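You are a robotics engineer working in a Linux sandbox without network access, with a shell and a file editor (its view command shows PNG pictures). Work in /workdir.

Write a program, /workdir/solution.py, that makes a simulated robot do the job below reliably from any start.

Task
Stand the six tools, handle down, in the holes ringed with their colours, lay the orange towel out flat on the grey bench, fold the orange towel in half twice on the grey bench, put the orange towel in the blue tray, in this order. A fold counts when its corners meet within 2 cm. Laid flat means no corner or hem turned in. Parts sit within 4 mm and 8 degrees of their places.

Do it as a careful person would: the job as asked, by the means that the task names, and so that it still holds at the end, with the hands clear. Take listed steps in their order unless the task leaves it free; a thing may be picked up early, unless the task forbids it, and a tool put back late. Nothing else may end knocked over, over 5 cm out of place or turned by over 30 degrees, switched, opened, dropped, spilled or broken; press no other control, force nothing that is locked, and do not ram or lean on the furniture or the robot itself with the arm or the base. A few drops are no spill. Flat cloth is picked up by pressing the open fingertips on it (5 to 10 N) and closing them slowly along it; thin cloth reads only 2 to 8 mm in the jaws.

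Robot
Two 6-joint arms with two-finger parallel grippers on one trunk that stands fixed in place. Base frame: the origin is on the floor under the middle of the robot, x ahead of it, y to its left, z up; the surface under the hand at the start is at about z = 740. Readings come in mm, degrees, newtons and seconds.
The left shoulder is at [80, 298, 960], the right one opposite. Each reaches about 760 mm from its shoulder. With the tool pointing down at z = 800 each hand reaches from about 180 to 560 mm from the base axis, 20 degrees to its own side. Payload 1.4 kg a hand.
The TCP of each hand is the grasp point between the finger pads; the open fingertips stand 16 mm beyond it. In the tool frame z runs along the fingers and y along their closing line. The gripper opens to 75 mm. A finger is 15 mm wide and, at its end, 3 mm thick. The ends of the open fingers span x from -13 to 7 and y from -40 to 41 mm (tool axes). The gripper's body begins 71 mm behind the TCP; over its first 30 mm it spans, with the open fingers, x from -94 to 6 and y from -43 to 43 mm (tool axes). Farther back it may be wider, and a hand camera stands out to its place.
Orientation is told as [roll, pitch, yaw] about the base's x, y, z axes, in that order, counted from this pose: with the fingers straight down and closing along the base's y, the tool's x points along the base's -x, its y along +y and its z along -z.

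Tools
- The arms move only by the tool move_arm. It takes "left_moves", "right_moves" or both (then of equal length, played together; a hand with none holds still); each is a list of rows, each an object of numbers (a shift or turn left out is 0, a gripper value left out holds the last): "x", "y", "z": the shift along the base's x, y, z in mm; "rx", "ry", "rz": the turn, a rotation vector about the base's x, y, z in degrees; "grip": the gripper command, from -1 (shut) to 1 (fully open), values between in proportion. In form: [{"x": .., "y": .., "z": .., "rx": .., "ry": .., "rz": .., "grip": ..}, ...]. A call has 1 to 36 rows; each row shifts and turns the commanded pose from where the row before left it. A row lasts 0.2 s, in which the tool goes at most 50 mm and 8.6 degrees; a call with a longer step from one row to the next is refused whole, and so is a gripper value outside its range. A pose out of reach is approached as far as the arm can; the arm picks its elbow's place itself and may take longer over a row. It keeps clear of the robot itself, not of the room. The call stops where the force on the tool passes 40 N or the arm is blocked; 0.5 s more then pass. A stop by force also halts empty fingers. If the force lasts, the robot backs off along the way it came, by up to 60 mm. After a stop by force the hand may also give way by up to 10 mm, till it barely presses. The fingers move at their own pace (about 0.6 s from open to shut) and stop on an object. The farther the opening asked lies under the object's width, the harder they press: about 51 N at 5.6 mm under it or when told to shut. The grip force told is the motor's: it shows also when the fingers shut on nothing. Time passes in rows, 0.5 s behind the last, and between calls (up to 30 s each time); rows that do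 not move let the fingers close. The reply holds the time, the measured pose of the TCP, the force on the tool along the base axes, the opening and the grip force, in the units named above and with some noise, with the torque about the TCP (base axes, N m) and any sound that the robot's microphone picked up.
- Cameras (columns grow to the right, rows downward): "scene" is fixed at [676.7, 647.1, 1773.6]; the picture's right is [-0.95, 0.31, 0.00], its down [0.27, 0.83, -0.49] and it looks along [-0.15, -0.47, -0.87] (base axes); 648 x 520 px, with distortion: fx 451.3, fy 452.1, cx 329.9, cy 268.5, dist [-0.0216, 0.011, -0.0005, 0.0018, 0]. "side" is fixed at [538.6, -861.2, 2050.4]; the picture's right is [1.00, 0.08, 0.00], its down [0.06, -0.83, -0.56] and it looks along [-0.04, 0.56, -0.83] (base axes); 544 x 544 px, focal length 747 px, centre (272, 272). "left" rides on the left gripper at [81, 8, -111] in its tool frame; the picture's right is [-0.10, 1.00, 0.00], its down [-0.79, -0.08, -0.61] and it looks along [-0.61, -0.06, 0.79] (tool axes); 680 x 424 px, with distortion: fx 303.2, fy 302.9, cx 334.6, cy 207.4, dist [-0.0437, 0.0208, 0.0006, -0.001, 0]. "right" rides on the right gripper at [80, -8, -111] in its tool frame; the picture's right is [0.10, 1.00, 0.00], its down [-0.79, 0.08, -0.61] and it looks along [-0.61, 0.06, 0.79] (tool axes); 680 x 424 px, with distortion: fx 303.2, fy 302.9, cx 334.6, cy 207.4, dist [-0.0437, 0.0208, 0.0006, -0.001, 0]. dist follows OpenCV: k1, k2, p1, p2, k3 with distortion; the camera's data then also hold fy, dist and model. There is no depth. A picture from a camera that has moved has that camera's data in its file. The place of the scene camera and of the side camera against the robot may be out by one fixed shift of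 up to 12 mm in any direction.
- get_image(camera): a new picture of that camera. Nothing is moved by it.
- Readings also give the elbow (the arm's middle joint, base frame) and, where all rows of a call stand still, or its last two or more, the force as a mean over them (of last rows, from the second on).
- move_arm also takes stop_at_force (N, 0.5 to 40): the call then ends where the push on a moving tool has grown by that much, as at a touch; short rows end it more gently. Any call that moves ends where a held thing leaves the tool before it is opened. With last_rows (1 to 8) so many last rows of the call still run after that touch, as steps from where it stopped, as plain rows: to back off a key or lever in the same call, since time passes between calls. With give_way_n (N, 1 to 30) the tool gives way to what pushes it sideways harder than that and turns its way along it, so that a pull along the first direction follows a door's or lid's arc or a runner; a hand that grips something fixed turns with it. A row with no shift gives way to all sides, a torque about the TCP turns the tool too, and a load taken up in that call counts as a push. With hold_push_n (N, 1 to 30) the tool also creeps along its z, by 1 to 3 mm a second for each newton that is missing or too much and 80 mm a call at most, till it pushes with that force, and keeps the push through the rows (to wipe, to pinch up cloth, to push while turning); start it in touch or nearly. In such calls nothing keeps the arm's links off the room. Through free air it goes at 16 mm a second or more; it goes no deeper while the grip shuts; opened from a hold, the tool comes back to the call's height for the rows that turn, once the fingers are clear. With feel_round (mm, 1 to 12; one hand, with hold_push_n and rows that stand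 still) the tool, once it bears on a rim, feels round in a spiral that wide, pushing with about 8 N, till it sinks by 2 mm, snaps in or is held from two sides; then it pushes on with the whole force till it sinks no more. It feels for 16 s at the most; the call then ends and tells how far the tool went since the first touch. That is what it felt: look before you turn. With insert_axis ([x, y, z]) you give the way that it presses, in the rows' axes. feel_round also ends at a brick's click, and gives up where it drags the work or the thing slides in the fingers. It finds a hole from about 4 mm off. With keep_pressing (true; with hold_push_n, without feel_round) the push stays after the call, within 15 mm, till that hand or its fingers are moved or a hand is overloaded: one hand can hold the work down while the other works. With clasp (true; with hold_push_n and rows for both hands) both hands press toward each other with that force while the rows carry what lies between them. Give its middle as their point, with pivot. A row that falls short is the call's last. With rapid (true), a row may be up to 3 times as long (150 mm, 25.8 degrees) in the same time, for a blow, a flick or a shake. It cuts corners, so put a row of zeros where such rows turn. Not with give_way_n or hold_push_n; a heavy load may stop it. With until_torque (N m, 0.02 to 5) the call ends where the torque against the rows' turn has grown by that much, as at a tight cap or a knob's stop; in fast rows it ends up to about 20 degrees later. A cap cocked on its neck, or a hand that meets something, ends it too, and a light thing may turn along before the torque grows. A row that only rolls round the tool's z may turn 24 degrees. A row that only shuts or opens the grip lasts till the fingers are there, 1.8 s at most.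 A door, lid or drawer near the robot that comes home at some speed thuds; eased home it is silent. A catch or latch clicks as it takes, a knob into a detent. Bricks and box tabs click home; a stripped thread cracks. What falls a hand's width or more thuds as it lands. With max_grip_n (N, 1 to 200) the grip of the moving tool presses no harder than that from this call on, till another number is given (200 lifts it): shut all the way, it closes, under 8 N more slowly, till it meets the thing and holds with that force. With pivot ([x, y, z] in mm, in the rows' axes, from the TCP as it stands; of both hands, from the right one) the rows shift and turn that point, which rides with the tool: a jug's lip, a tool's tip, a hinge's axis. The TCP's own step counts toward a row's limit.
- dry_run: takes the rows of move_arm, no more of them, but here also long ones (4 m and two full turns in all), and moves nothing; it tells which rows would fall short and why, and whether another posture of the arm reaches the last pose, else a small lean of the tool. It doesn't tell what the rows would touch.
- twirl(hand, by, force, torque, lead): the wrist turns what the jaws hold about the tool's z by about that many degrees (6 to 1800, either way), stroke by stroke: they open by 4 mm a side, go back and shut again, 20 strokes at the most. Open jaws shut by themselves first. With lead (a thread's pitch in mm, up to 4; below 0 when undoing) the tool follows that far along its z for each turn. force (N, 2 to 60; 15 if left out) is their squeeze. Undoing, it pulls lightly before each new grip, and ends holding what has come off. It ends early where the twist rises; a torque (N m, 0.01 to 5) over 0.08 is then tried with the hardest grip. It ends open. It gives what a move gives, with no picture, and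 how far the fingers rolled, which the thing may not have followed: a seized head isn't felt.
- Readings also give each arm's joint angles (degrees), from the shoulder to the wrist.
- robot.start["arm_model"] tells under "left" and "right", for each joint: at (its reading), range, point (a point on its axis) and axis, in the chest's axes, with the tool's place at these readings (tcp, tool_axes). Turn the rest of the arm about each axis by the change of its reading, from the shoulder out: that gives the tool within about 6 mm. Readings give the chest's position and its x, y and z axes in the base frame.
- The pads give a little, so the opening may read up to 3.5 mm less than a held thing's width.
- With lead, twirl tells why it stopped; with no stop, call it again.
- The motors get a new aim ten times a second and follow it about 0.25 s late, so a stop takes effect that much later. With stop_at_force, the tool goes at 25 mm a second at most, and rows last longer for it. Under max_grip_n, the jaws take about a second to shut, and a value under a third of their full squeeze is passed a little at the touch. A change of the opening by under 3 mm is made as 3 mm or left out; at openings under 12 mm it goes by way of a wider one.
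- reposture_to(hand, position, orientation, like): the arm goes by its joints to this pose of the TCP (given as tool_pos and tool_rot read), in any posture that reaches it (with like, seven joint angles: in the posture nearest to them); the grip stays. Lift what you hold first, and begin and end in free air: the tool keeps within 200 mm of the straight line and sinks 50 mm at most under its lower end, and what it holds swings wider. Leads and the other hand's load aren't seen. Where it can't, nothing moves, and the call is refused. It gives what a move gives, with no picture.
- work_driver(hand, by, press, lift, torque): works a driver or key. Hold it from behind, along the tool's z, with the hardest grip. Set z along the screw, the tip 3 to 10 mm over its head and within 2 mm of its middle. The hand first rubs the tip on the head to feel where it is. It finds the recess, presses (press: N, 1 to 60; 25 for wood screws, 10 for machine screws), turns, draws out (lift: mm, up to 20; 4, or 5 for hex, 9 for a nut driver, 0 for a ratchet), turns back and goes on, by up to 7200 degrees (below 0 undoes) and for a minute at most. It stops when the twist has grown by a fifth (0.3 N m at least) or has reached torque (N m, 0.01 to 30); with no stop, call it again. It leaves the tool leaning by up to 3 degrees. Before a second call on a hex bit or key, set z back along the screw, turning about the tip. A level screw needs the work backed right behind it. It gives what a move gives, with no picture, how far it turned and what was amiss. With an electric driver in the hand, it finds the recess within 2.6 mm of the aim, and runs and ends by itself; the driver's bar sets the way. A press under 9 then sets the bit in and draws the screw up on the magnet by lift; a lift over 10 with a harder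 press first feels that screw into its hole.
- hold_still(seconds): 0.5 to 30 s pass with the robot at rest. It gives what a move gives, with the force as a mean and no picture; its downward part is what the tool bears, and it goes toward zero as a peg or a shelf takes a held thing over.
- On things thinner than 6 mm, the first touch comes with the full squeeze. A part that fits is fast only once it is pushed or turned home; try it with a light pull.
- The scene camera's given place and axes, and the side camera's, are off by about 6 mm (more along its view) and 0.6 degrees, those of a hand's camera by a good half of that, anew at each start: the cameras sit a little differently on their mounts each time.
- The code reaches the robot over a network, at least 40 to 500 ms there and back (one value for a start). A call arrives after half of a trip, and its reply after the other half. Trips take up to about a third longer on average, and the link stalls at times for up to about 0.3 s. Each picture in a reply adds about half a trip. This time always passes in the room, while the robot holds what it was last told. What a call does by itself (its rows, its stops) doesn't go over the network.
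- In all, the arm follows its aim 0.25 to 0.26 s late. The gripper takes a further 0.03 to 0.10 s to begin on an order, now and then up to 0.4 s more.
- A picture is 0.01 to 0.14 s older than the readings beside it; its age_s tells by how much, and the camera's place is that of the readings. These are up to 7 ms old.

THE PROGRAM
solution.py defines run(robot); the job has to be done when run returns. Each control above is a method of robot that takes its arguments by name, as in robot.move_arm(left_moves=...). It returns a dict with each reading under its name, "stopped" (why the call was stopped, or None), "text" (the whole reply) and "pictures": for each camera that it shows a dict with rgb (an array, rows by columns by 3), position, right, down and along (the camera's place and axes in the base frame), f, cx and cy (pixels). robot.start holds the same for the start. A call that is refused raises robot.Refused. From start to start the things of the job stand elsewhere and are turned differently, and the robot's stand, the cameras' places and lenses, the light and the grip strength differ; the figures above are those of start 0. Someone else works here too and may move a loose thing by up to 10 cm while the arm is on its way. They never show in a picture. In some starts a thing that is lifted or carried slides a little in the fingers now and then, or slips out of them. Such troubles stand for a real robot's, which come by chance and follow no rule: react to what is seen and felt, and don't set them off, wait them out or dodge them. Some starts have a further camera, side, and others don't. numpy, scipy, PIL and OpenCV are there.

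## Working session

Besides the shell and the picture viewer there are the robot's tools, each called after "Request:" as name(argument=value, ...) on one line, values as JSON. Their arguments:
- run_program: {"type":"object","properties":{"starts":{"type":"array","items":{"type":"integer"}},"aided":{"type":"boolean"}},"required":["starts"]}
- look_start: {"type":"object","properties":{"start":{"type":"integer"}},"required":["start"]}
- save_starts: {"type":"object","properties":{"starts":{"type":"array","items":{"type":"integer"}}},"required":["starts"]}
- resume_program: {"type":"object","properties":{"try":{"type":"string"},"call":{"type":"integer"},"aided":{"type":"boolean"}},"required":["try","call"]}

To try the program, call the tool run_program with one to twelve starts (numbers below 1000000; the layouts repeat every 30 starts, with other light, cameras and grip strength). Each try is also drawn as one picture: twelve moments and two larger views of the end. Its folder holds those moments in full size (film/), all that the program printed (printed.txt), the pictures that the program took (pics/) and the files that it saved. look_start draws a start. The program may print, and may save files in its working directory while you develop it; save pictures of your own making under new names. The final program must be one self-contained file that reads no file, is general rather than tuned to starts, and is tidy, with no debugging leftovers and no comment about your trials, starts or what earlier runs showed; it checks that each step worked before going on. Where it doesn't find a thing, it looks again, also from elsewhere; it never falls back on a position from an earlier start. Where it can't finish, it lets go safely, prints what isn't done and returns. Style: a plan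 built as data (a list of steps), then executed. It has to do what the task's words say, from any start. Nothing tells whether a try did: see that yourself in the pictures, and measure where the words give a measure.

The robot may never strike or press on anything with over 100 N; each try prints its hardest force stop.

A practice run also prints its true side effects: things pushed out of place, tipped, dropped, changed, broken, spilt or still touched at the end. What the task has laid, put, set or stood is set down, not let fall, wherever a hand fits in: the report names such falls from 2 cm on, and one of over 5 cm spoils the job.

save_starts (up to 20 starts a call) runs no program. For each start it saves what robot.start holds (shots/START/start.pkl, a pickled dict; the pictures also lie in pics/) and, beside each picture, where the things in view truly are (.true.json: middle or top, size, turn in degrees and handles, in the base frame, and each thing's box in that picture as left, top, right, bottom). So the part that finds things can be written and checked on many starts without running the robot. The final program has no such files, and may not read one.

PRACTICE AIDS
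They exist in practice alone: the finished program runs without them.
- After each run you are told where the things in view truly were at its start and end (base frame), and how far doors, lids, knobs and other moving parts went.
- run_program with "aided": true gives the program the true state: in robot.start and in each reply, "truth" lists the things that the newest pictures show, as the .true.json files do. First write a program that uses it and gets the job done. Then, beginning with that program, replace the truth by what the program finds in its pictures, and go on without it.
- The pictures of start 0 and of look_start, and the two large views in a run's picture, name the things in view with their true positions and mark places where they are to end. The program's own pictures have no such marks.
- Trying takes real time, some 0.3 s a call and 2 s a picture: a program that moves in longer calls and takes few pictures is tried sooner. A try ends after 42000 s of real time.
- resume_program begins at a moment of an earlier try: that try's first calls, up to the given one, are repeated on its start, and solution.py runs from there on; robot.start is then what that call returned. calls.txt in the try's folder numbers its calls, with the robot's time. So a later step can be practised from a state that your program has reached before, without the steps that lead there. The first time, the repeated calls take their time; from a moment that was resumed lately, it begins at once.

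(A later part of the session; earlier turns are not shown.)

```bash
cd /workdir; python3 dev/v.py 086 | cut -c1-700 | grep -v "pinch/w[0-9.,]* <DONE" | grep -v "^ *<DONE" | sed 's/<\(DONE\|NOT\) #\([0-9]*\) t\([0-9]*\)[^>]*>/<\1 #\2 t\3>/g' | uniq | head -150
```

```text
210: tray |0.28 R2:4/f0.18/w2.9 trail386 L0:5/f0.16/w3.1 S470>464 flaps R1:101/f0.80/w4.2 A2(225,214 w319 z6 36%) |0.37 L0:68/f0.21/w4.4 trail341 R2:2/f0.14/w3.9 S380>378 S470>457 flaps L3:9/f0.20/w4.2 A2(65,56 w296 z9 74%) |0.75 L0:1/f0.06/w3.4 R1:4/f0.10/w3.9 T3(424,386 w297 z5 95%) |0.97 |0.99 <DONE #379 t684>
    pinch/w11.7 <NOT #476 t874>
    |0.26 pinch/w7.0 trail175 L3:161/f0.09/w6.5 S285>269 S380>291 trail225 !the right hand cannot get at the towel!
    |0.25 R1:150/f0.14/w6.5 trail195 L1:15/f0.17/w4.4 S285>282 S380>313 trail305 R3:4/f0.10/w3.9 S380>380 S470>462 !the towel is not in view!
    |0.36 R3:2/f0.14/w3.9 trail299 L1:8/f0.19/w2.6 S380>379 S470>469 flaps R0:43/f0.20/w6.2 A2(85,123 w276 z27 65%) |0.65 L2:3/f0.04/w3.1 !the right hand cannot get at the towel!
    |0.63 L2:0/f0.07/w3.6 !the right hand cannot get at the towel!
    |0.64 R2:1/f0.09/w3.9 trail335 L0:7/f0.09/w4.2 S380>382 S470>463 flaps R1:37/f0.19/w4.4 A2(81,46 w292 z12 72%) |0.71 L3:1/f0.11/w6.2 R2:5/f0.06/w2.9 REPLY {'stopped': 'stopped in row 21 (right hand): the held thing left the  !the towel is not in the right hand!
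    |0.3 R0:8/f0.06/w3.1 trail360 L2:5/f0.08/w4.4 S470>463 flaps L1:78/f0.27/w4.2 A2(88,94 w296 z6 68%) |0.69 L2:4/f0.01/w3.9 R3:3/f0.12/w5.2 T3(396,411 w291 z14 94%) |0.96 <DONE #867 t1716>
    pinch/w3.6,4.7 <NOT #896 t1771>
    |0.5 pinch/w6.8 trail270 L1:6/f0.16/w3.9 S380>376 S470>437 flaps L2:9/f0.07/w4.7 A2(101,130 w287 z3 64%) |0.65 L1:4/f0.11/w3.9 R0:1/f0.09/w4.4 T3(408,404 w293 z17 94%) |0.99 <DONE #998 t1981>
    pinch/w4.4,4.2 <NOT #1027 t2035>
    |0.52 pinch/w6.5 trail202 L2:79/f0.08/w3.1 S285>276 S380>314 trail220 R1:114/f0.21/w6.8 S285>240 trail189 L2:7/f0.29/w7.8 S285>280 S380>333 trail287 R0:2/f0.16/w1.8 REPLY {'stopped': 'stopped in row 3 (right hand): the held thing left the t !missed!
    R0:3/f0.22/w6.8 S380>363 S470>416 flaps R3:12/f0.80/w6.5 A2(330,282 w94 z67 28%) |0.33 L2:5/f0.09/w3.1 trail387 R0:5/f0.07/w4.7 S470>456 flaps !the right hand cannot get at the towel!
    |0.35 R0:2/f0.19/w3.4 trail334 L2:10/f0.07/w3.1 S380>374 S470>458 flaps R3:18/f0.28/w4.4 A2(110,66 w272 z17 70%) |0.7 L1:3/f0.11/w3.9 R0:5/f0.06/w3.1 T3(415,387 w296 z4 93%) |0.97 |1.0 <DONE #1320 t2653>
    tray
212: !yellow it does not sit in the fingers as it s!
    !yellow it does not sit in the fingers as it s!
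    |0.3 R2:11/f0.23/w2.5 trail273 L0:7/f0.08/w4.7 S380>377 S470>461 !the towel is not in view!
    |0.32 R0:82/f0.23/w6.8 trail181 L2:50/f0.25/w4.3 S285>235 trail244 R3:10/f0.08/w4.7 S285>281 S380>376 S470>449 flaps R0:88/f0.37/w4.7 A2(139,153 w297 z7 52%) |0.57 L2:4/f0.07/w4.0 R3:12/f0.08/w4.0 T3(419,398 w295 z15 98%) <DONE #499 t891>
213: tray |0.3 R2:87/f0.21/w4.3 trail274 L0:9/f0.11/w2.3 S380>369 S470>449 flaps R1:62/f0.29/w6.6 A2(80,152 w291 z14 65%) |0.66 R3:9/f0.09/w6.6 trail352 L1:49/f0.16/w4.7 S380>371 S470>446 !the towel is not in view!
    |0.43 R3:9/f0.13/w3.9 trail358 L1:6/f0.13/w4.3 S380>371 S470>458 flaps R0:11/f0.06/w4.3 A2(49,55 w293 z7 77%) |0.76 L2:6/f0.02/w4.3 R3:9/f0.05/w5.1 T3(429,410 w294 z14 97%) <DONE #433 t885>
    <NOT #476 t984>
    REPLY {'left hand out of reach, approached as far as the arm can': 'row 2 ( <DONE #489 t1011>
    pinch/w10.9,8.2 <NOT #517 t1070>
    |0.27 pinch/w7.0 trail265 L2:5/f0.26/w12.9 S380>374 S470>431 flaps R3:12/f0.08/w3.9 A2(141,89 w297 z3 65%) |0.65 L1:8/f0.09/w3.9 R0:9/f0.06/w3.5 T3(415,427 w295 z6 96%) |0.98 <DONE #621 t1301>
    pinch/w4.7,6.2 <NOT #651 t1370>
    |0.52 pinch/w5.5 trail340 L2:7/f0.06/w4.7 S380>375 S470>453 flaps L1:25/f0.80/w4.7 A2(101,90 w292 z15 71%) |0.72 L2:6/f0.08/w3.5 R3:9/f0.09/w4.3 T3(412,389 w295 z11 93%) |0.97 <DONE #753 t1601>
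    pinch/w6.2,5.1 <NOT #780 t1665>
    |0.51 pinch/w8.2 trail164 L1:131/f0.15/w4.3 S285>264 trail210 R0:85/f0.26/w5.1 S285>257 trail212 L1:103/f0.18/w4.3 S285>277 S380>318 trail213 R0:93/f0.11/w4.3 S285>248 !the towel does not hang out!
    |0.25 R3:9/f0.08/w0.0 !missed!
    R3:10/f0.07/w5.1 trail381 L1:7/f0.18/w6.2 S470>460 flaps R0:11/f0.14/w4.7 A2(88,65 w294 z7 73%) |0.74 L2:7/f0.07/w3.9 R3:9/f0.07/w4.3 T3(427,413 w292 z16 97%) <DONE #980 t2153>
    pinch/w7.4,11.7 <NOT #1056 t2318>
    |0.26 pinch/w9.0 trail181 L1:124/f0.32/w5.1 S285>279 S380>324 trail216 R0:68/f0.17/w6.2 S285>273 S380>312 trail269 L3:21/f0.12/w5.5 S380>364 S470>389 flaps R2:11/f0.16/w5.1 A2(48,49 w293 z13 80%) |0.81 L0:7/f0.07/w4.7 R1:11/f0.10/w5.1 T3(417,382 w294 z7 92%) |0.94 |0.99 <DONE #1216 t2687>
215: tray |0.28 R2:11/f0.12/w3.8 trail407 L0:4/f0.10/w4.8 S470>455 flaps L3:45/f0.28/w6.0 A2(53,49 w192 z15 64%) |0.64 L0:48/f0.12/w4.5 R1:9/f0.08/w6.0 T3(381,345 w284 z29 68%) |0.7 L0:44/f0.12/w5.5 R1:8/f0.09/w6.0 A2(191,110 w125 z3 55%) |0.55 pinch/w7.0 trail243 L3:78/f0.17/w4.8 S380>353 trail259 R0:114/f0.04/w4.2 S285>269 S380>308 trail234 L3:52/f0.18/w6.2 S285>277 S380>358 trail225 R0:69/f0.27/w12.5 S285>265 !the towel does not hang out!
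    REPLY {'stopped': 'stopped in row 16 (right hand): the arm was blocked; the !put down an arm does not get through!
    REPLY {'right hand out of reach, approached as far as the arm can': "row 1  |0.14 !the right hand cannot get at the towel!
    R0:44/f0.80/w0.0 !missed!
    pinch/w0.0 !missed!
    !the towel is not in the right hand!
    !the right hand cannot get at the towel!
    !neither hand gets hold of the towel!
    |0.25 pinch/w10.8 trail198 L1:18/f0.20/w3.5 S380>308 REPLY {'left hand out of reach, approached as far as the arm can': 'row 19  trail264 R3:12/f0.19/w3.0 S380>375 S470>455 flaps L2:17/f0.17/w3.5 A2(59,31 w297 z3 77%) |0.77 L1:9/f0.12/w4.0 R0:8/f0.01/w4.5 T3(408,400 w292 z13 95%) |0.97 |1.0 L1:8/f0.16/w4.0 R0:10/f0.11/w3.8 T3(390,417 w294 z13 94%) |0.99 |1.0 <DONE #629 t1395>
    pinch/w4.2,4.2 <NOT #657 t1459>
    |0.52 L1:183/f0.12/w7.0 R3:190/f0.06/w4.5 A2(255,298 w293 z6 28%) |0.32 pinch/w7.8 trail228 L2:4/f0.11/w5.8 S380>334 trail335 R0:12/f0.09/w3.8 S380>380 S470>460 flaps L1:19/f0.14/w3.5 A2(50,57 w276 z3 80%) |0.8 L2:11/f0.12/w3.5 R3:7/f0.08/w5.0 T3(404,409 w296 z12 98%) <DONE #795 t1783>
    tray
216: |0.3 R2:3/f0.10/w3.2 trail387 L0:54/f0.17/w4.2 S470>449 flaps L3:0/f0.11/w3.8 A2(74,60 w295 z10 75%) |0.75 L0:2/f0.06/w3.6 R1:6/f0.08/w4.0 T3(387,374 w288 z4 88%) |0.9 <DONE #320 t526>
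    pinch/w6.0,3.6 <NOT #349 t577>
    |0.51 pinch/w7.2 trail158 L0:156/f0.12/w6.0 S285>259 trail205 R1:19/f0.12/w4.0 S285>278 S380>329 trail247 L2:1/f0.15/w4.0 S380>313 trail268 R0:2/f0.09/w3.2 S380>374 S470>459 flaps L1:59/f0.36/w6.4 REPLY {'stopped': 'stopped in row 20 (right hand): the held thing left the  !the towel is not in the right hand!
    |0.25 R2:64/f0.20/w5.6 trail211 L1:41/f0.26/w4.0 S285>266 trail232 R2:3/f0.18/w4.0 S285>279 S380>346 trail367 L0:2/f0.09/w2.8 S470>460 flaps R1:3/f0.06/w4.8 A2(79,66 w295 z9 72%) |0.72 L3:4/f0.10/w6.0 R2:5/f0.05/w3.2 A2(44,46 w295 z16 85%) |0.85 |0.85 |0.86 |0.85 |0.85 L0:1/f0.07/w3.6 R1:4/f0.18/w5.0 T3(363,361 w290 z3 85%) |0.86 <DONE #679 t1246>
    pinch/w4.0,4.0 <NOT #708 t1299>
    |0.52 pinch/w6.4 trail219 L3:3/f0.19/w6.4 S285>278 S380>319 trail224 R1:5/f0.11/w4.0 S285>279 S380>352 trail358 L3:1/f0.07/w3.6 S470>462 flaps L0:1/f0.16/w3.6 A2(73,65 w292 z10 73%) |0.72 L3:1/f0.09/w4.0 R2:6/f0.06/w3.6 T3(390,369 w291 z3 89%) |0.91 <DONE #858 t1596>
    pinch/w5.2,4.0 <NOT #888 t1651>
    |0.52 pinch/w7.2 trail193 L3:179/f0.12/w4.2 S285>272 S380>300 trail221 R2:76/f0.09/w7.0 S285>251 trail169 L0:150/f0.17/w7.2 S285>241 trail194 R2:1/f0.12/w0.0 !missed!
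    R2:2/f0.26/w4.4 S285>249 !the towel does not hang out!
    |0.22 R2:67/f0.04/w4.0 trail223 L0:0/f0.11/w3.8 S285>279 S380>342 trail351 R2:2/f0.13/w5.0 S380>373 S470>455 flaps L3:4/f0.09/w4.0 A2(82,146 w285 z14 67%) |0.68 L0:2/f0.11/w3.4 R1:10/f0.10/w4.8 T3(387,387 w291 z3 89%) |0.92 |0.99 <NOT #1136 t2163>
217: tray tray |0.3 R2:6/f0.06/w3.4 trail392 L0:18/f0.22/w3.8 S470>456 flaps L3:4/f0.12/w4.6 A2(83,43 w293 z8 77%) |0.77 L0:6/f0.08/w4.5 R1:3/f0.05/w3.8 T3(393,384 w294 z6 89%) |0.92 <DONE #354 t581>
    tray
218: tray |0.29 R2:8/f0.12/w3.2 trail400 L0:14/f0.06/w4.5 S470>459 flaps R3:51/f0.30/w4.2 A2(296,249 w340 z35 40%) |0.43 R0:7/f0.80/w4.2 trail161 L2:3/f0.10/w3.8 S285>278 S380>368 S470>455 flaps R3:73/f0.17/w4.2 A2(100,48 w296 z6 65%) |0.72 L1:1/f0.10/w3.8 R0:6/f0.03/w3.8 T3(365,391 w296 z3 88%) |0.91 |0.99 <DONE #384 t685>
    pinch/w4.5,4.2 <NOT #413 t738>
    |0.51 pinch/w7.4 trail157 L2:119/f0.13/w3.8 S285>271 S380>308 trail213 R0:13/f0.12/w4.2 S285>277 S380>341 trail362 L2:4/f0.13/w2.6 S470>454 flaps R3:5/f0.03/w3.5 A2(107,70 w296 z3 71%) |0.72 L1:2/f0.11/w3.8 R0:5/f0.02/w2.9 T3(388,439 w295 z3 95%) |0.97 |0.99 <DONE #571 t1056>
    <NOT #615 t1139>
    <NOT #627 t1162>
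    <NOT #641 t1187>
    <NOT #652 t1209>
    |0.52 pinch/w6.1 trail308 L3:2/f0.17/w5.1 S380>374 S470>442 flaps !the towel is not in view!
    |0.21 !it is nowhere to be seen! <NOT #735 t1357>
    |0.21 !it is nowhere to be seen! <NOT #770 t1403>
    |0.21 !it is nowhere to be seen! <NOT #805 t1450>
    |0.21 !it is nowhere to be seen! <NOT #840 t1497>
    |0.21 !it is nowhere to be seen! <NOT #875 t1544>
    |0.21 !it is nowhere to be seen! <NOT #910 t1590>
    |0.21 !it is nowhere to be seen! <NOT #945 t1637>
    |0.21 !it is nowhere to be seen! <NOT #980 t1684>
    |0.21 !it is nowhere to be seen! <NOT #1015 t1731>
    |0.21 !it is nowhere to be seen! <NOT #1050 t1778>
    |0.21 !it is nowhere to be seen! <NOT #1085 t1824>
    |0.21 !it is nowhere to be seen! <NOT #1120 t1871>
    |0.21 !it is nowhere to be seen! <NOT #1155 t1918>
    |0.21 !it is nowhere to be seen! <NOT #1190 t1964>
    tray
220: tray |0.3 R2:13/f0.10/w3.1 trail349 L0:81/f0.31/w6.4 S380>372 S470>436 flaps R3:61/f0.80/w4.9 A2(338,261 w357 z5 42%) |0.45 pinch/w7.2 trail280 L1:16/f0.17/w3.2 S380>370 S470>449 flaps R0:10/f0.10/w3.6 A2(42,72 w294 z11 75%) |0.76 L2:9/f0.07/w3.8 R3:13/f0.06/w3.8 T3(413,397 w292 z12 97%) <DONE #386 t706>
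    pinch/w7.0,5.0 <NOT #415 t763>
    |0.53 pinch/w7.9 trail151 L1:117/f0.13/w4.2 S285>263 trail203 R0:101/f0.11/w4.1 S285>241 trail145 L1:80/f0.10/w4.2 S285>252 trail217 R3:79/f0.13/w3.8 S285>270 S380>300 !the towel does not hang out!
    |0.23 pinch/w8.2 trail209 L2:16/f0.09/w3.1 S285>274 S380>325 trail358 R0:29/f0.20/w7.4 S380>373 S470>461 flaps L1:17/f0.10/w4.3 A2(48,72 w296 z9 71%) |0.72 L2:9/f0.05/w3.8 R3:13/f0.04/w4.1 T3(419,401 w296 z15 96%) |0.99 <DONE #647 t1275>
    pinch/w4.4,4.1 <NOT #677 t1332>
    |0.51 pinch/w6.8 trail268 L1:24/f0.05/w4.0 S380>365 S470>419 flaps L2:9/f0.80/w4.7 A2(73,103 w290 z14 67%) |0.67 L1:8/f0.01/w4.0 R0:14/f0.06/w4.2 T3(402,313 w201 z3 78%) |0.83 L1:7/f0.15/w4.0 R0:35/f0.80/w6.5 A2(78,80 w298 z9 75%) |0.75 L2:9/f0.09/w3.6 R3:14/f0.15/w3.8 T3(402,403 w295 z16 97%) <DONE #825 t1660>
    pinch/w6.4,4.8 <NOT #855 t1717>
    |0.52 pinch/w6.6 trail239 L1:91/f0.04/w3.4 S285>275 S380>340 trail226 R2:82/f0.07/w4.6 S285>269 S380>305 trail205 L1:122/f0.16/w4.2 S285>268 S380>297 trail228 R3:70/f0.29/w4.0 S285>276 S380>321 !the towel does not hang out!
    |0.24 R0:112/f0.06/w6.2 trail233 L3:83/f0.08/w5.0 S285>277 S380>311 trail247 R2:10/f0.10/w0.2 !missed!
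    R2:8/f0.11/w4.6 S285>260 trail301 L0:11/f0.13/w4.1 S380>369 S470>454 flaps R1:10/f0.10/w4.0 A2(47,53 w287 z22 77%) |0.77 L3:12/f0.26/w3.8 R2:15/f0.09/w4.0 T3(373,304 w204 z3 77%) |0.79 pinch/w6.0 trail218 L3:68/f0.20/w4.6 S285>280 S380>338 trail255 R1:7/f0.04/w3.8 S380>370 S470>434 flaps L0:10/f0.09/w4.3 A2(43,72 w292 z18 72%) |0.73 L3:10/f0.13/w4.4 R2:12/f0.11/w4.3 T3(385,355 w295 z3 89%) |0.92 <DONE #1217 t2532>
    tray
223: tray |0.3 R2:6/f0.14/w3.2 trail376 L0:48/f0.23/w7.0 S470>455 flaps L3:11/f0.23/w3.8 A2(68,50 w293 z15 76%) |0.76 L0:7/f0.07/w4.0 R1:5/f0.11/w5.0 T3(429,435 w295 z4 97%) <DONE #328 t581>
    pinch/w4.5,4.1 <NOT #357 t637>
    |0.51 pinch/w6.5 trail269 L3:7/f0.10/w5.2 S380>371 S470>441 flaps L0:9/f0.13/w3.8 A2(98,100 w274 z31 67%) |0.68 L3:7/f0.15/w5.0 R2:13/f0.02/w4.0 T3(375,343 w238 z3 76%) |0.79 R2:6/f0.13/w4.5 trail317 L0:39/f0.80/w4.1 S380>376 S470>442 flaps R1:12/f0.19/w4.9 A2(99,90 w296 z10 68%) |0.68 L3:6/f0.07/w5.2 R2:4/f0.11/w4.0 T3(385,395 w295 z4 90%) |0.92 <DONE #547 t1054>
    pinch/w6.8,4.0 <NOT #577 t1112>
    |0.53 pinch/w4.0 trail285 L0:7/f0.10/w3.6 S380>377 S470>456 flaps L3:9/f0.13/w4.0 A2(88,97 w291 z18 70%) |0.71 L0:6/f0.07/w4.3 R1:10/f0.18/w4.0 T3(423,426 w297 z7 97%) <DONE #673 t1313>
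    pinch/w4.3,5.0 <NOT #702 t1370>
    |0.52 pinch/w7.9 trail141 L3:150/f0.08/w4.1 S285>264 trail209 R2:63/f0.17/w3.2 S285>257 trail208 L0:98/f0.16/w5.0 S285>277 S380>317 trail264 R1:7/f0.05/w4.0 S380>371 S470>420 flaps R2:7/f0.11/w3.4 A2(142,266 w124 z18 35%) |0.38 R2:7/f0.12/w3.8 trail328 L0:8/f0.14/w3.2 S380>374 S470>458 flaps L3:10/f0.11/w5.0 A2(68,61 w293 z14 77%) |0.76 L0:6/f0.08/w3.2 R1:7/f0.14/w3.6 T3(429,418 w293 z7 97%) <DONE #917 t1838>
    pinch/w4.1,3.1 <NOT #947 t1896>
    |0.51 pinch/w6.7 trail236 L3:10/f0.15/w4.7 S285>285 S380>372 S470>442 flaps L0:9/f0.11/w3.8 A2(81,75 w293 z9 71%) |0.73 L3:6/f0.09/w5.2 R2:4/f0.10/w4.1 T3(395,373 w295 z4 89%) |0.93 L3:6/f0.15/w4.1 R2:4/f0.10/w4.3 T3(360,373 w293 z5 86%) |0.9 L3:5/f0.25/w4.3 R2:4/f0.16/w4.5 T3(366,405 w284 z33 88%) |0.92 L3:6/f0.26/w4.1 R2:4/f0.08/w3.4 A2(127,98 w295 z10 73%) |0.75 L0:5/f0.07/w3.8 R1:5/f0.06/w4.0 T3(430,406 w294 z4 97%) <DONE #1152 t2341>
    tray
226: tray |0.29 R2:10/f0.18/w3.5 trail339 L0:3/f0.15/w3.0 S380>376 S470>461 flaps L3:64/f0.23/w6.2 A2(156,89 w293 z12 57%) |0.67 L0:11/f0.04/w4.1 R1:8/f0.11/w4.1 T3(413,345 w296 z4 90%) |0.92 L0:5/f0.06/w3.8 R1:11/f0.11/w4.3 T3(417,376 w294 z5 93%) |0.95 <DONE #333 t615>
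    pinch/w4.6,3.5 <NOT #362 t670>
    |0.48 pinch/w4.1 trail277 L3:68/f0.13/w3.5 S380>365 S470>409 flaps L0:2/f0.09/w3.5 A2(83,102 w269 z36 65%) |0.65 L3:3/f0.04/w5.1 !the right hand cannot get at the towel!
    |0.59 L3:77/f0.80/w5.4 !the right hand cannot get at the towel!
    |0.55 R2:14/f0.03/w4.9 trail254 L1:38/f0.21/w6.5 S285>280 S380>323 trail259 R2:6/f0.09/w3.8 S380>322 REPLY {'stopped': 'stopped in row 13 (right hand): the held thing left the  !the towel is not in the right hand!
    |0.25 pinch/w0.0 !missed!
    pinch/w0.0 !missed!
    !the towel is not in the right hand!
    pinch/w18.6 trail112 !the left hand cannot get at the towel!
    |0.23 R2:7/f0.02/w4.1 trail344 L0:6/f0.09/w4.3 S470>460 flaps !the towel is not in view!
    |0.38 R3:8/f0.08/w4.6 trail349 L1:3/f0.16/w4.1 S470>464 flaps L0:33/f0.80/w4.3 A2(332,301 w73 z45 45%) |0.48 L0:62/f0.06/w7.3 trail304 R3:5/f0.09/w3.8 S380>377 S470>434 !the towel is not in view!
    |0.37 pinch/w7.8 trail24 !the left hand cannot get at the towel!
    |0.21 R3:104/f0.05/w7.0 trail243 L1:18/f0.22/w4.3 S380>358 trail238 R0:109/f0.15/w6.5 S285>281 S380>326 trail190 L2:38/f0.23/w6.8 S285>286 S380>331 trail220 R0:42/f0.17/w5.4 S285>280 S380>320 !the towel does not hang out!
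    |0.23 R0:51/f0.06/w4.6 trail300 L1:76/f0.13/w4.9 S380>375 S470>407 flaps !the right hand cannot get at the towel!
    |0.44 R0:6/f0.15/w4.3 trail359 REPLY {'left hand out of reach, approached as far as the arm can': "row 3 ( L2:1/f0.10/w3.0 REPLY {'stopped': 'stopped in row 15 (left hand): the held thing left the t !the towel is not in the left hand!
    |0.35 pinch/w10.8 trail143 L2:4/f0.16/w3.8 S285>278 S380>305 trail265 R1:7/f0.02/w4.9 S285>285 S380>359 trail359 L3:25/f0.21/w4.3 S470>458 flaps !the towel is not in view!
    |0.29 !it is nowhere to be seen! <NOT #1047 t2176>
    |0.29 !it is nowhere to be seen! <NOT #1082 t2226>
    |0.29 !it is nowhere to be seen! <NOT #1117 t2275>
    |0.29 !it is nowhere to be seen! <NOT #1152 t2325>
    |0.29 !it is nowhere to be seen! <NOT #1187 t2375>
    |0.29 !it is nowhere to be seen! <NOT #1222 t2425>
    |0.29 !it is nowhere to be seen! <NOT #1257 t2474>
    |0.29 !it is nowhere to be seen! <NOT #1292 t2524>
    |0.29 !it is nowhere to be seen! <NOT #1327 t2574>
    |0.29 !it is nowhere to be seen! <NOT #1362 t2623>
    |0.29 !it is nowhere to be seen! <NOT #1397 t2673>
    |0.29 !it is nowhere to be seen! <NOT #1432 t2723>
    tray
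227: REPLY {'left hand out of reach, approached as far as the arm can': "row 3 ( REPLY {'left hand out of reach, approached as far as the arm can': "row 2 ( REPLY {'left hand out of reach, approached as far as the arm can': "row 1 ( REPLY {'left hand out of reach, approached as far as the arm can': "row 1 ( REPLY {'left hand out of reach, approached as far as the arm can': "row 1 ( REPLY {'left hand out of reach, approached as far as the arm can': "row 1 ( REPLY {'left hand out of reach, approached as far as the arm can': "row 1 ( REPLY {'left hand out of reach, approached as far as the arm can': "row 1 ( !refused it found no way there; nothing moved!
    !red the fingers do not get hold of it!
    REPLY {'left hand out of reach, approached as far as the arm can': "row 1 ( !refused it found no way there; nothing moved!
    REPLY {'left hand out of reach, approached as far as the arm can': "row 6 ( !red it is nowhere to be seen!
    !red it is nowhere to be seen!
    !it is nowhere to be seen!
228: tray |0.3 R2:21/f0.09/w4.0 trail400 L0:10/f0.13/w3.8 S470>461 flaps L3:3/f0.18/w4.9 A2(83,53 w295 z9 75%) |0.75 L0:8/f0.07/w3.6 R1:9/f0.11/w4.0 T3(385,383 w294 z8 89%) |0.92 <DONE #343 t630>
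    pinch/w4.3,6.5 <NOT #373 t691>
    |0.52 pinch/w6.7 trail263 L3:91/f0.34/w6.1 S380>368 S470>404 flaps L0:6/f0.21/w4.0 A2(54,109 w290 z3 64%) |0.68 L3:5/f0.06/w4.1 R2:10/f0.17/w4.0 T3(404,425 w299 z5 96%) |0.97 <DONE #476 t910>
    pinch/w5.9,4.0 <NOT #505 t970>
    |0.52 pinch/w7.9 trail164 L0:160/f0.12/w4.0 S285>278 S380>310 trail204 R1:119/f0.06/w4.0 S285>276 S380>303 trail196 L3:135/f0.19/w4.0 S285>256 trail201 R2:48/f0.38/w4.5 S285>276 S380>313 !the towel does not hang out!
    |0.26 pinch/w7.4 trail217 L3:15/f0.17/w3.1 S380>334 trail313 R1:15/f0.10/w4.5 S380>374 S470>461 flaps R2:58/f0.26/w4.1 A2(98,132 w278 z36 60%) |0.61 R0:10/f0.03/w3.2 trail358 L2:29/f0.21/w1.6 !missed!
    L2:28/f0.21/w3.4 REPLY {'stopped': 'stopped in row 4 (left hand): the held thing left the to !missed!
    !the towel is not in the left hand!
    |0.34 R3:19/f0.11/w6.1 trail279 L1:10/f0.11/w4.7 S380>373 S470>461 flaps L2:4/f0.20/w4.1 A2(58,47 w296 z3 76%) |0.75 L1:7/f0.13/w3.8 R0:9/f0.04/w3.4 T3(398,422 w294 z13 96%) |0.98 |1.0 <DONE #842 t1742>
    pinch/w4.0,4.7 <NOT #872 t1803>
    |0.52 pinch/w4.1 trail310 L2:11/f0.10/w4.7 S380>373 S470>451 flaps R3:13/f0.09/w4.0 A2(53,54 w294 z3 78%) |0.78 L1:6/f0.09/w3.8 R0:9/f0.08/w4.3 T3(381,405 w293 z3 92%) |0.94 <DONE #975 t2022>
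    pinch/w3.8,4.0 <NOT #1005 t2083>
    |0.52 pinch/w4.0 trail285 L2:10/f0.11/w4.0 S380>371 S470>455 flaps R3:13/f0.09/w4.1 A2(48,67 w294 z3 76%) REPLY {'right hand out of reach, approached as far as the arm can': 'row 12 |0.76 L1:6/f0.09/w4.0 R0:8/f0.07/w3.1 T3(409,434 w297 z3 99%) |1.0 <DONE #1110 t2305>
    tray
```

```bash
cd /workdir; awk '$1>1275 && $1<1335' runs/086_start218/log.txt | grep -v "travel\|   tray\|anchor" | cut -c1-330; echo; awk '$1>2085 && $1<2150' runs/086_start226/log.txt | grep -v "travel\|   tray\|anchor" | cut -c1-330
```

```text
1276.1 #684   stretch 470 442.83 4.8 [ 5.5 -4.7  3.4] 4.2 [ 1.1  2.1 -0.1] | [[437,-228,885],[515,-365,1020],[554,-64,846],[509,103,1042]] 0.35
1276.1 #684    carry {'l': '0/40/22/111', 'r': '0/32/12/161'}
1278.6 #685   hang 4.8 4.2 | [[498,-233,861],[576,-357,1009],[628,-55,829],[567,93,1036]] 0.35
1278.6 #685    carry {'l': '0/32/27/89 0/24/23/78 0/15/21/73 0/0/7/71 0/0/19/61 0/0/30/79', 'r': '0/24/15/170 0/15/13/174 0/7/13/176 0/0/14/157 0/0/24/125 0/0/35/90'}
1281.4 #686   thrown 2.8 7 [103.8 185.4 123.5] [ 100.5 -233.9  122.2] | [[226,-221,743],[333,-348,834],[447,-35,751],[345,99,867]] 0.37
1281.4 #686    carry {'l': '0/0/40/88 0/0/39/63', 'r': '0/0/42/68 0/0/39/71'}
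1284.4 #691   flaps right [([452, 68], 0.03), ([446, 64], 0.8)] | [[191,-120,665],[260,-243,791],[457,64,750],[272,209,820]] 0.59
1284.4 #691    carry {'r': '0/1/42/72 0/0/38/38'}
1288.3 #693    carry {'r': '-1/0/32/109'}
1295.3 #696 TROUBLE the towel is not in view | [[125,331,520],[150,199,375],[192,29,671],[272,210,820]] 0.18 
1300.9 #697    carry {'l': '0/0/42/87 0/0/30/94 0/8/20/124 0/7/26/65'}
1306.7 #699    carry {'l': '-1/14/26/147'}
1313.4 #705 workplace [245.  -86.2] 90.78 -175.31 moved [   0.3 -104.6    4. ] ([479.0, -413.0, 755.0], -90.0)
1313.4 #705 UNFLAT open 0.21 top 117.0 pairs [130. 154. 117. 154.  50. 189.] by height [[0, 0, 7], [-115, -103, 19], [-152, 22, 49], [-164, -94, 88]] tray ([479.0, -413.0, 755.0], -90.0)

2086.0 #994    carry {'l': '-31/14/26/106 0/7/10/122 0/24/22/138 0/32/13/152', 'r': '-24/0/14/164 0/7/13/168 0/15/7/163 0/32/20/174'}
2090.9 #995    carry {'l': '0/32/21/147', 'r': '0/32/21/176'}
2093.1 #996   stretch 470 458.77 4.3 [ 6.  -2.7  2.9] 4.6 [6.3 2.1 3. ] | [[578,-149,838],[533,-281,1039],[518,62,865],[509,185,1038]] 0.29
2093.1 #996    carry {'l': '0/40/17/110', 'r': '0/40/25/169'}
2095.6 #997   hang 4.3 4.6 | [[637,-158,830],[591,-277,1034],[575,64,848],[570,176,1030]] 0.29
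2095.6 #997    carry {'l': '0/32/26/118 0/24/22/127 0/15/21/140 0/0/7/113 0/0/20/125 0/0/31/108', 'r': '0/31/26/175 0/24/23/178 0/7/7/166 0/0/8/157 0/0/20/125 0/0/31/90'}
2098.3 #998   thrown 2.7 7 [100.  199.4 121.2] [  99.6 -251.5  121.1] | [[479,-115,743],[362,-275,862],[325,72,743],[345,181,878]] 0.39
2098.3 #998    carry {'l': '0/0/45/61', 'r': '0/0/44/45'}
2100.6 #1003   flaps left [([424, -22], 0.12), ([414, -136], 0.06), ([418, -12], 0.8)] | [[481,-86,743],[287,-229,818],[335,96,743],[269,221,833]] 0.57
2100.6 #1003    carry {'l': '0/0/40/89 0/0/52/47'}
2105.9 #1005    carry {'l': '-1/0/29/130'}
2112.7 #1008 TROUBLE the towel is not in view | [[276,-83,649],[286,-231,818],[227,-208,450],[267,-234,341]] 0.14 
2118.2 #1009    carry {'r': '0/0/40/64 0/0/31/119 0/0/15/126 0/0/25/67'}
2123.8 #1011    carry {'r': '0/7/21/156'}
2130.9 #1017 workplace [272.  -18.7] 158.34 -168.48 moved [ -1.4 -55.1  -3.2] ([421.0, -359.0, 755.0], -91.0)
2130.9 #1017 UNFLAT open 0.29 top 86.0 pairs [273. 212.  57. 182. 293. 262.] by height [[0, 0, 3], [31, -260, 3], [31, -48, 25], [-151, -251, 49]] tray ([421.0, -359.0, 755.0], -91.0)
```

```bash
cd /workdir/dev; cp -r src src_086; wc -l src/*; df -h /workdir | tail -1; cat src/74_flatten*
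```

```text
   157 src/10_geometry.py
   120 src/20_views.py
   206 src/30_board.py
   270 src/40_arms.py
   308 src/50_survey.py
   388 src/60_tools.py
   121 src/65_reach.py
   257 src/68_finding.py
   167 src/70_cloth.py
   103 src/72_tray.py
   220 src/74_flatten.py
   327 src/76_fold.py
    90 src/90_plan.py
  2734 total
/dev/vda        252G   35G   48G  43% /


# ---------------------------------------------------------------- laying the towel flat
# Hung by one corner, the towel shows the opposite one; held by both and trailed, it shows the other two.
# Held by a hem and trailed, it lays the opposite hem out clean. Places are given against the workplace.

EDGE_INSET = TIP_DEPTH / np.sqrt(2)
# Throws: how far out and how high the hands are, row by row. They swing the hanging towel out and drop it, so that its end cannot tuck under.
THROW_END = (168, 490), (202, 497), (278, 500), (320, 500), (318, 495), (280, 460), (247, 396), (220, 325), (197, 290)
THROW_FLAPS = (330, 290), (283, 275), (243, 252), (208, 220), (173, 187), (138, 155), (100, 120)
THROW_NEAR = (298, 422), (290, 431), (216, 427), (138, 434), (135, 435), (188, 371), (209, 297), (216, 236), (222, 213)
THROW_FAR = (180, 420), (235, 426), (320, 432), (375, 430), (375, 420), (345, 385), (310, 315), (275, 245), (230, 195), (195, 170)
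TIME_LIMIT = 5400.0  # s, after which the towel is left as it is
HEM_SPAN = 250.0  # between hands that hold a short hem taut by its corners


def find_towel(scene, views):
    """The towel's footprint in the views or, failing that, as the hands see it from other places."""
    for xy in ((450, -250), (600, -50), (450, 250), (300, 60), (450, -480), None):
        footprint = towel_footprint(views)
        if footprint.box() is not None:
            return footprint
        if xy:
            arm = scene.rig.left if xy[1] > 0 else scene.rig.right
            withdraw(scene.rig)
            views = [look(scene, arm.name)] if look_at(scene.rig, arm, at_height(xy, BENCH), 430) else []
    raise Failure('it is nowhere to be seen')


def pick_up(scene, footprint):
    """Takes the towel by a tip or, if it lies folded or tips have not served, by its upper layer; returns the hand that has it."""
    rig, middle = scene.rig, at_height(footprint.cells.mean(0), BENCH)
    ends = [footprint.end_toward(a) for a in range(0, 360, 45)] + footprint.tips()
    within = [Tip(end.point + 50 * along(end.inward), end.inward, SHAPELESS) for end in ends]
    scene.pickups += 1
    layered = scene.open_side is not None or scene.pickups % 4 == 0 or footprint.is_packet()
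    toward, scene.open_side = 0.5 * layered * along(-45) if scene.open_side is None else 1.5 * along(scene.open_side), None
    for tips in [ends] * (not layered) + [within, [Tip(middle, a, SHAPELESS) for a in range(0, 360, 90)]]:
        options = [(tip_pose(scene, arm, tip)[0] + 400 * tip.flaw - 0.6 * length(tip.point - middle) + 60 * (arm is rig.left)
                    - (tip.point - middle) @ toward, arm, tip) for tip in tips for arm in (rig.right, rig.left)]
        _, arm, tip = min(options, key=lambda option: option[0])
        try:
            take_tip(scene, arm, tip)
            return arm
        except Failure as failure:
            LOG('TROUBLE', failure, CORNERS())
            put_down(scene, [arm])
            travel(scene, {arm: rest_pose(arm)})
    raise Failure('neither hand gets hold of the towel')


def throw(scene, ways, rows):
    """Plays a throw; ways turns its rows into the hands' ways."""
    draw(scene, ways(rows[:1]), speed=110, rest=6)
    LOG('  hang', *[arm.width for arm in scene.rig.arms.values()], CORNERS())
    t = _STATE['t']
    draw(scene, ways(rows[1:]), speed=None)
    LOG('  thrown', _STATE['t'] - t, len(rows), *[tips_of(arm.pose) - at_height(scene.workplace, BENCH) for arm in ways(rows)], CORNERS())


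def side_by_side(scene, y, gap, inward, rows):
    """Both hands' ways through these distances and heights; the cloth runs from the right hand in the inward heading, and mirrored from the left."""
    return {arm: [((x, y + arm.side * gap / 2, height), -inward * arm.side) for x, height in rows] for arm in scene.rig.arms.values()}


def stretch(scene):
    """Lifts the towel with both hands and draws them apart until it is taut; returns how far apart they are then."""
    def span():
        return length(tips_of(scene.rig.left.pose) - tips_of(scene.rig.right.pose))

    draw(scene, side_by_side(scene, -25, np.clip(span(), 215, 380), 90, [(200, 200), (270, 300)]), rest=0)
    for gap in (285, 380, 470):
        if gap > span() + 30:
            draw(scene, side_by_side(scene, -25, gap, 90, [(270, 300)]), speed=70, rest=2)
            LOG('  stretch', gap, span(), *[x for arm in scene.rig.arms.values() for x in (arm.width, arm.force)], CORNERS())
            if span() < gap - 18:
                break
    return span()


def trail(scene, arm):
    """Lets the towel hang from one hand and trails it on the bench; returns its end or, if that hung short, its cleanest tip."""
    other, inward = scene.rig.other(arm), -40 * arm.side

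    def ways(rows):
        return {arm: [(np.array([25, 170 * arm.side, height]) + out * along(inward), inward) for out, height in rows]}

    travel(scene, {other: rest_pose(other)}, rest=0)
    draw(scene, ways([(230, 250), (THROW_END[0][0], 440)]), speed=150, rest=0)
    throw(scene, ways, THROW_END)
    draw(scene, ways([(0, 190)]))
    views = overview(scene, [other])
    DUMP('trail', views)
    footprint, hand = towel_footprint(views), at_height(tips_of(arm.pose), BENCH)
    tips = [footprint.end_toward(inward)]
    LOG('  trail', tips_of(arm.pose), *tips[0], length(tips[0].point - hand), CORNERS())
    if length(tips[0].point - hand) < 300:
        tips += [tip for tip in footprint.tips() if length(tip.point - hand) > 130 and tip_pose(scene, other, tip)[0] < 120]
    return min(tips, key=lambda tip: 700 * tip.flaw - length(tip.point - hand))


def take_diagonal(scene, footprint):
    """Takes the towel by a tip, and then by its end, hand over hand, until they hold opposite corners; returns how far apart these are."""
    arm = pick_up(scene, footprint)
    for _ in range(4):
        other = scene.rig.other(arm)
        take_tip(scene, other, trail(scene, arm))
        span = stretch(scene)
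        if span > 385:
            return span
        let_go(scene, {arm: [np.array([0, -10 * arm.side, 0]), np.array([0, 50 * arm.side, 50])]}, 50)
        arm = other
    raise Failure('the towel does not hang out')


def trade_corner(scene, span):
    """Trails the towel by its diagonal; the hand that is farther from the free corner then takes that one, which puts a short hem between the hands."""
    rig, middle = scene.rig, at_height((scene.workplace[0] + 240, 0), BENCH)
    throw(scene, partial(side_by_side, scene, -25, span - 8, 90), THROW_FLAPS)
    draw(scene, side_by_side(scene, -scene.workplace[1], span - 15, 90, [(25, 75)]), speed=110, rest=3)
    views = [look(scene, name) for name in [*SIDES, *rig.fixed]]
    DUMP('tips', views)
    footprint = towel_footprint(views)
    tips = [tip for tip in footprint.tips() if length(tip.point - middle) < 170] + [footprint.end_toward(0, middle)]
    tip = min(tips, key=lambda tip: 400 * tip.flaw - tip.point[0])
    arm = max(rig.arms.values(), key=lambda arm: length(tips_of(arm.pose) - tip.point))
    LOG('  flaps', arm.name, [(t.point[:2].astype(int).tolist(), round(float(t.flaw), 2)) for t in tips], CORNERS())
    put_down(scene, [arm])
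    take_tip(scene, arm, tip)


def near_hem(scene, footprint):
    """The left and the right tip of a short hem that lies toward the robot and in reach, or None."""
    rig, found = scene.rig, []
    tips = [tip for tip in footprint.tips() if tip.flaw < 0.4] + [footprint.end_toward(a) for a in (135, -135)]
    for left in tips:
        for right in tips:
            span, run = length(left.point - right.point), heading(right.point - left.point)
            angles = wrap(np.array([left.inward - run, run + 180 - right.inward]))
            if 235 < span < 325 and abs(wrap(run + 90)) < 40 and abs(angles - 45).max() < 40:
                cost = max(tip_pose(scene, rig.left, left)[0], tip_pose(scene, rig.right, right)[0])
                LOG('  hem', left.point, right.point, span, angles, left.flaw, right.flaw, cost, footprint.area)
                found += [(left.flaw + right.flaw + (abs(span - 292) + abs(angles - 45).sum()) / 100, left, right)] * bool(cost < 150)
    return min(found, key=lambda hem: hem[0])[1:] if found and footprint.area > 0.55 * TOWEL_LENGTH * TOWEL_WIDTH else None


def lay_near(scene, inward):
    """Throws the towel toward the robot by the held hem, so that the other hem lies clean and near."""
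    ways = partial(side_by_side, scene, -25, HEM_SPAN, inward)
    draw(scene, ways([(230, 200), (THROW_NEAR[0][0], 380)]), rest=0)
    throw(scene, ways, THROW_NEAR)
    draw(scene, ways([(335, 190), (335, 35)]))
    LOG('  AWAY', 2, scene.workplace, CORNERS())
    let_go(scene, dict.fromkeys(scene.rig.arms.values(), [8 * UP, 110 * UP]), 50)


def lay_far(scene):
    """Throws the towel out by the held hem, and draws it flat toward the robot."""
    ways = partial(side_by_side, scene, -4, HEM_SPAN, 20)
    draw(scene, ways([(171, 200), (THROW_FAR[0][0], 380)]), rest=0)
    throw(scene, ways, THROW_FAR)
    draw(scene, side_by_side(scene, -4, HEM_SPAN, 45, [(EDGE_INSET + 55, 45), (EDGE_INSET, 10)]), speed=90, rest=2)
    LOG('  TOWARD', 3, scene.workplace, CORNERS())
    let_go(scene, {arm: [np.array([-3, 3 * arm.side, 6]), np.array([-12, 12 * arm.side, 70])] for arm in scene.rig.arms.values()}, 40)


def smooth(scene):
    """Strokes that end of the spread towel outward which is farther from where it should lie."""
    rig, corners = scene.rig, scene.towel
    shifts = rectangle(scene.workplace + [TOWEL_LENGTH / 2 - 2, 0], 0, (TOWEL_LENGTH / 2 + 8, TOWEL_WIDTH / 2 + 2)) - corners
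    shifts[:, 0] = [min(shifts[0, 0], -3), min(shifts[1, 0], -3), max(shifts[2, 0], 3), max(shifts[3, 0], 3)]
    strokes = {}
    for arm, k in zip((rig.left, rig.right), max(([0, 1], [3, 2]), key=lambda end: length(shifts[end]).max())):
        inward, across = unit(corners[3 - k] - corners[k]), unit(corners[k ^ 1] - corners[k])
        points, shift = corners[k] + 35 * across + np.outer(np.arange(40, 200, 5), inward), shifts[k] * min(1, 65 / length(shifts[k]))
        point = points[(length(points + shift - arm_base(arm.side)[:2]) < SLIDE_REACH).argmax()]
        ends = [at_height(p, BENCH + LAYER) for p in (point, point + shift)]
        R = free_pose(scene, arm, max(ends, key=lambda p: length(p - arm_base(arm.side))), hand_axes(heading(ends[0] - arm_base(arm.side)) - 35 * arm.side), 0)[1]
        strokes[arm] = [(p, R) for p in ends]
    LOG('  SMOOTH', 'near' if k == 1 else 'far', *[x[0][:2] for s in strokes.values() for x in s], CORNERS())
    slide(scene, strokes)


def lies_flat(scene, views):
    """Whether the towel lies flat, and on the workplace."""
    return lies_as(FLAT, scene, views) and length(scene.towel[:2].mean(0) - scene.workplace) < 35 and abs(frame_yaw(scene.towel)) < 6


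def lay_flat(scene):
    """Spreads the towel out on the workplace, whatever state it is in.

    A spread towel is smoothed and a near hem is thrown out; if that does not do, the towel is turned end for end, and at last taken up anew."""
    arms, hems, strokes = list(scene.rig.arms.values()), 0, 0
    while scene.rig.time < TIME_LIMIT:
        views = make_room(scene)
        if lies_flat(scene, views):
            scene.open_side = None
            return
        LOG('UNFLAT', REPORT())
        footprint = find_towel(scene, views)
        strokes = strokes + 1 if strokes < 4 and lies_as(SPREAD, scene, views) and length(scene.towel[:2].mean(0) - scene.workplace) < 90 else 0
        scene.tray_touched = True
        try:
            if strokes:
                smooth(scene)
                continue
            hem = near_hem(scene, footprint) if hems < 7 else None
            hems = hems + 1 if hem else 0
            if not hem:
                trade_corner(scene, take_diagonal(scene, footprint))
                lay_near(scene, 160)
            elif all([take_tip(scene, arm, tip) for arm, tip in zip(arms, hem)]) and hems % 4:
                lay_far(scene)
            else:
                lay_near(scene, 20)
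        except TROUBLES as failure:
            print('Taking the towel up again: %s.' % failure)
            LOG('TROUBLE', failure, CORNERS(), '' if isinstance(failure, Failure) else traceback.format_exc())
            put_down(scene, arms)
    raise Failure('it does not come to lie flat')
```

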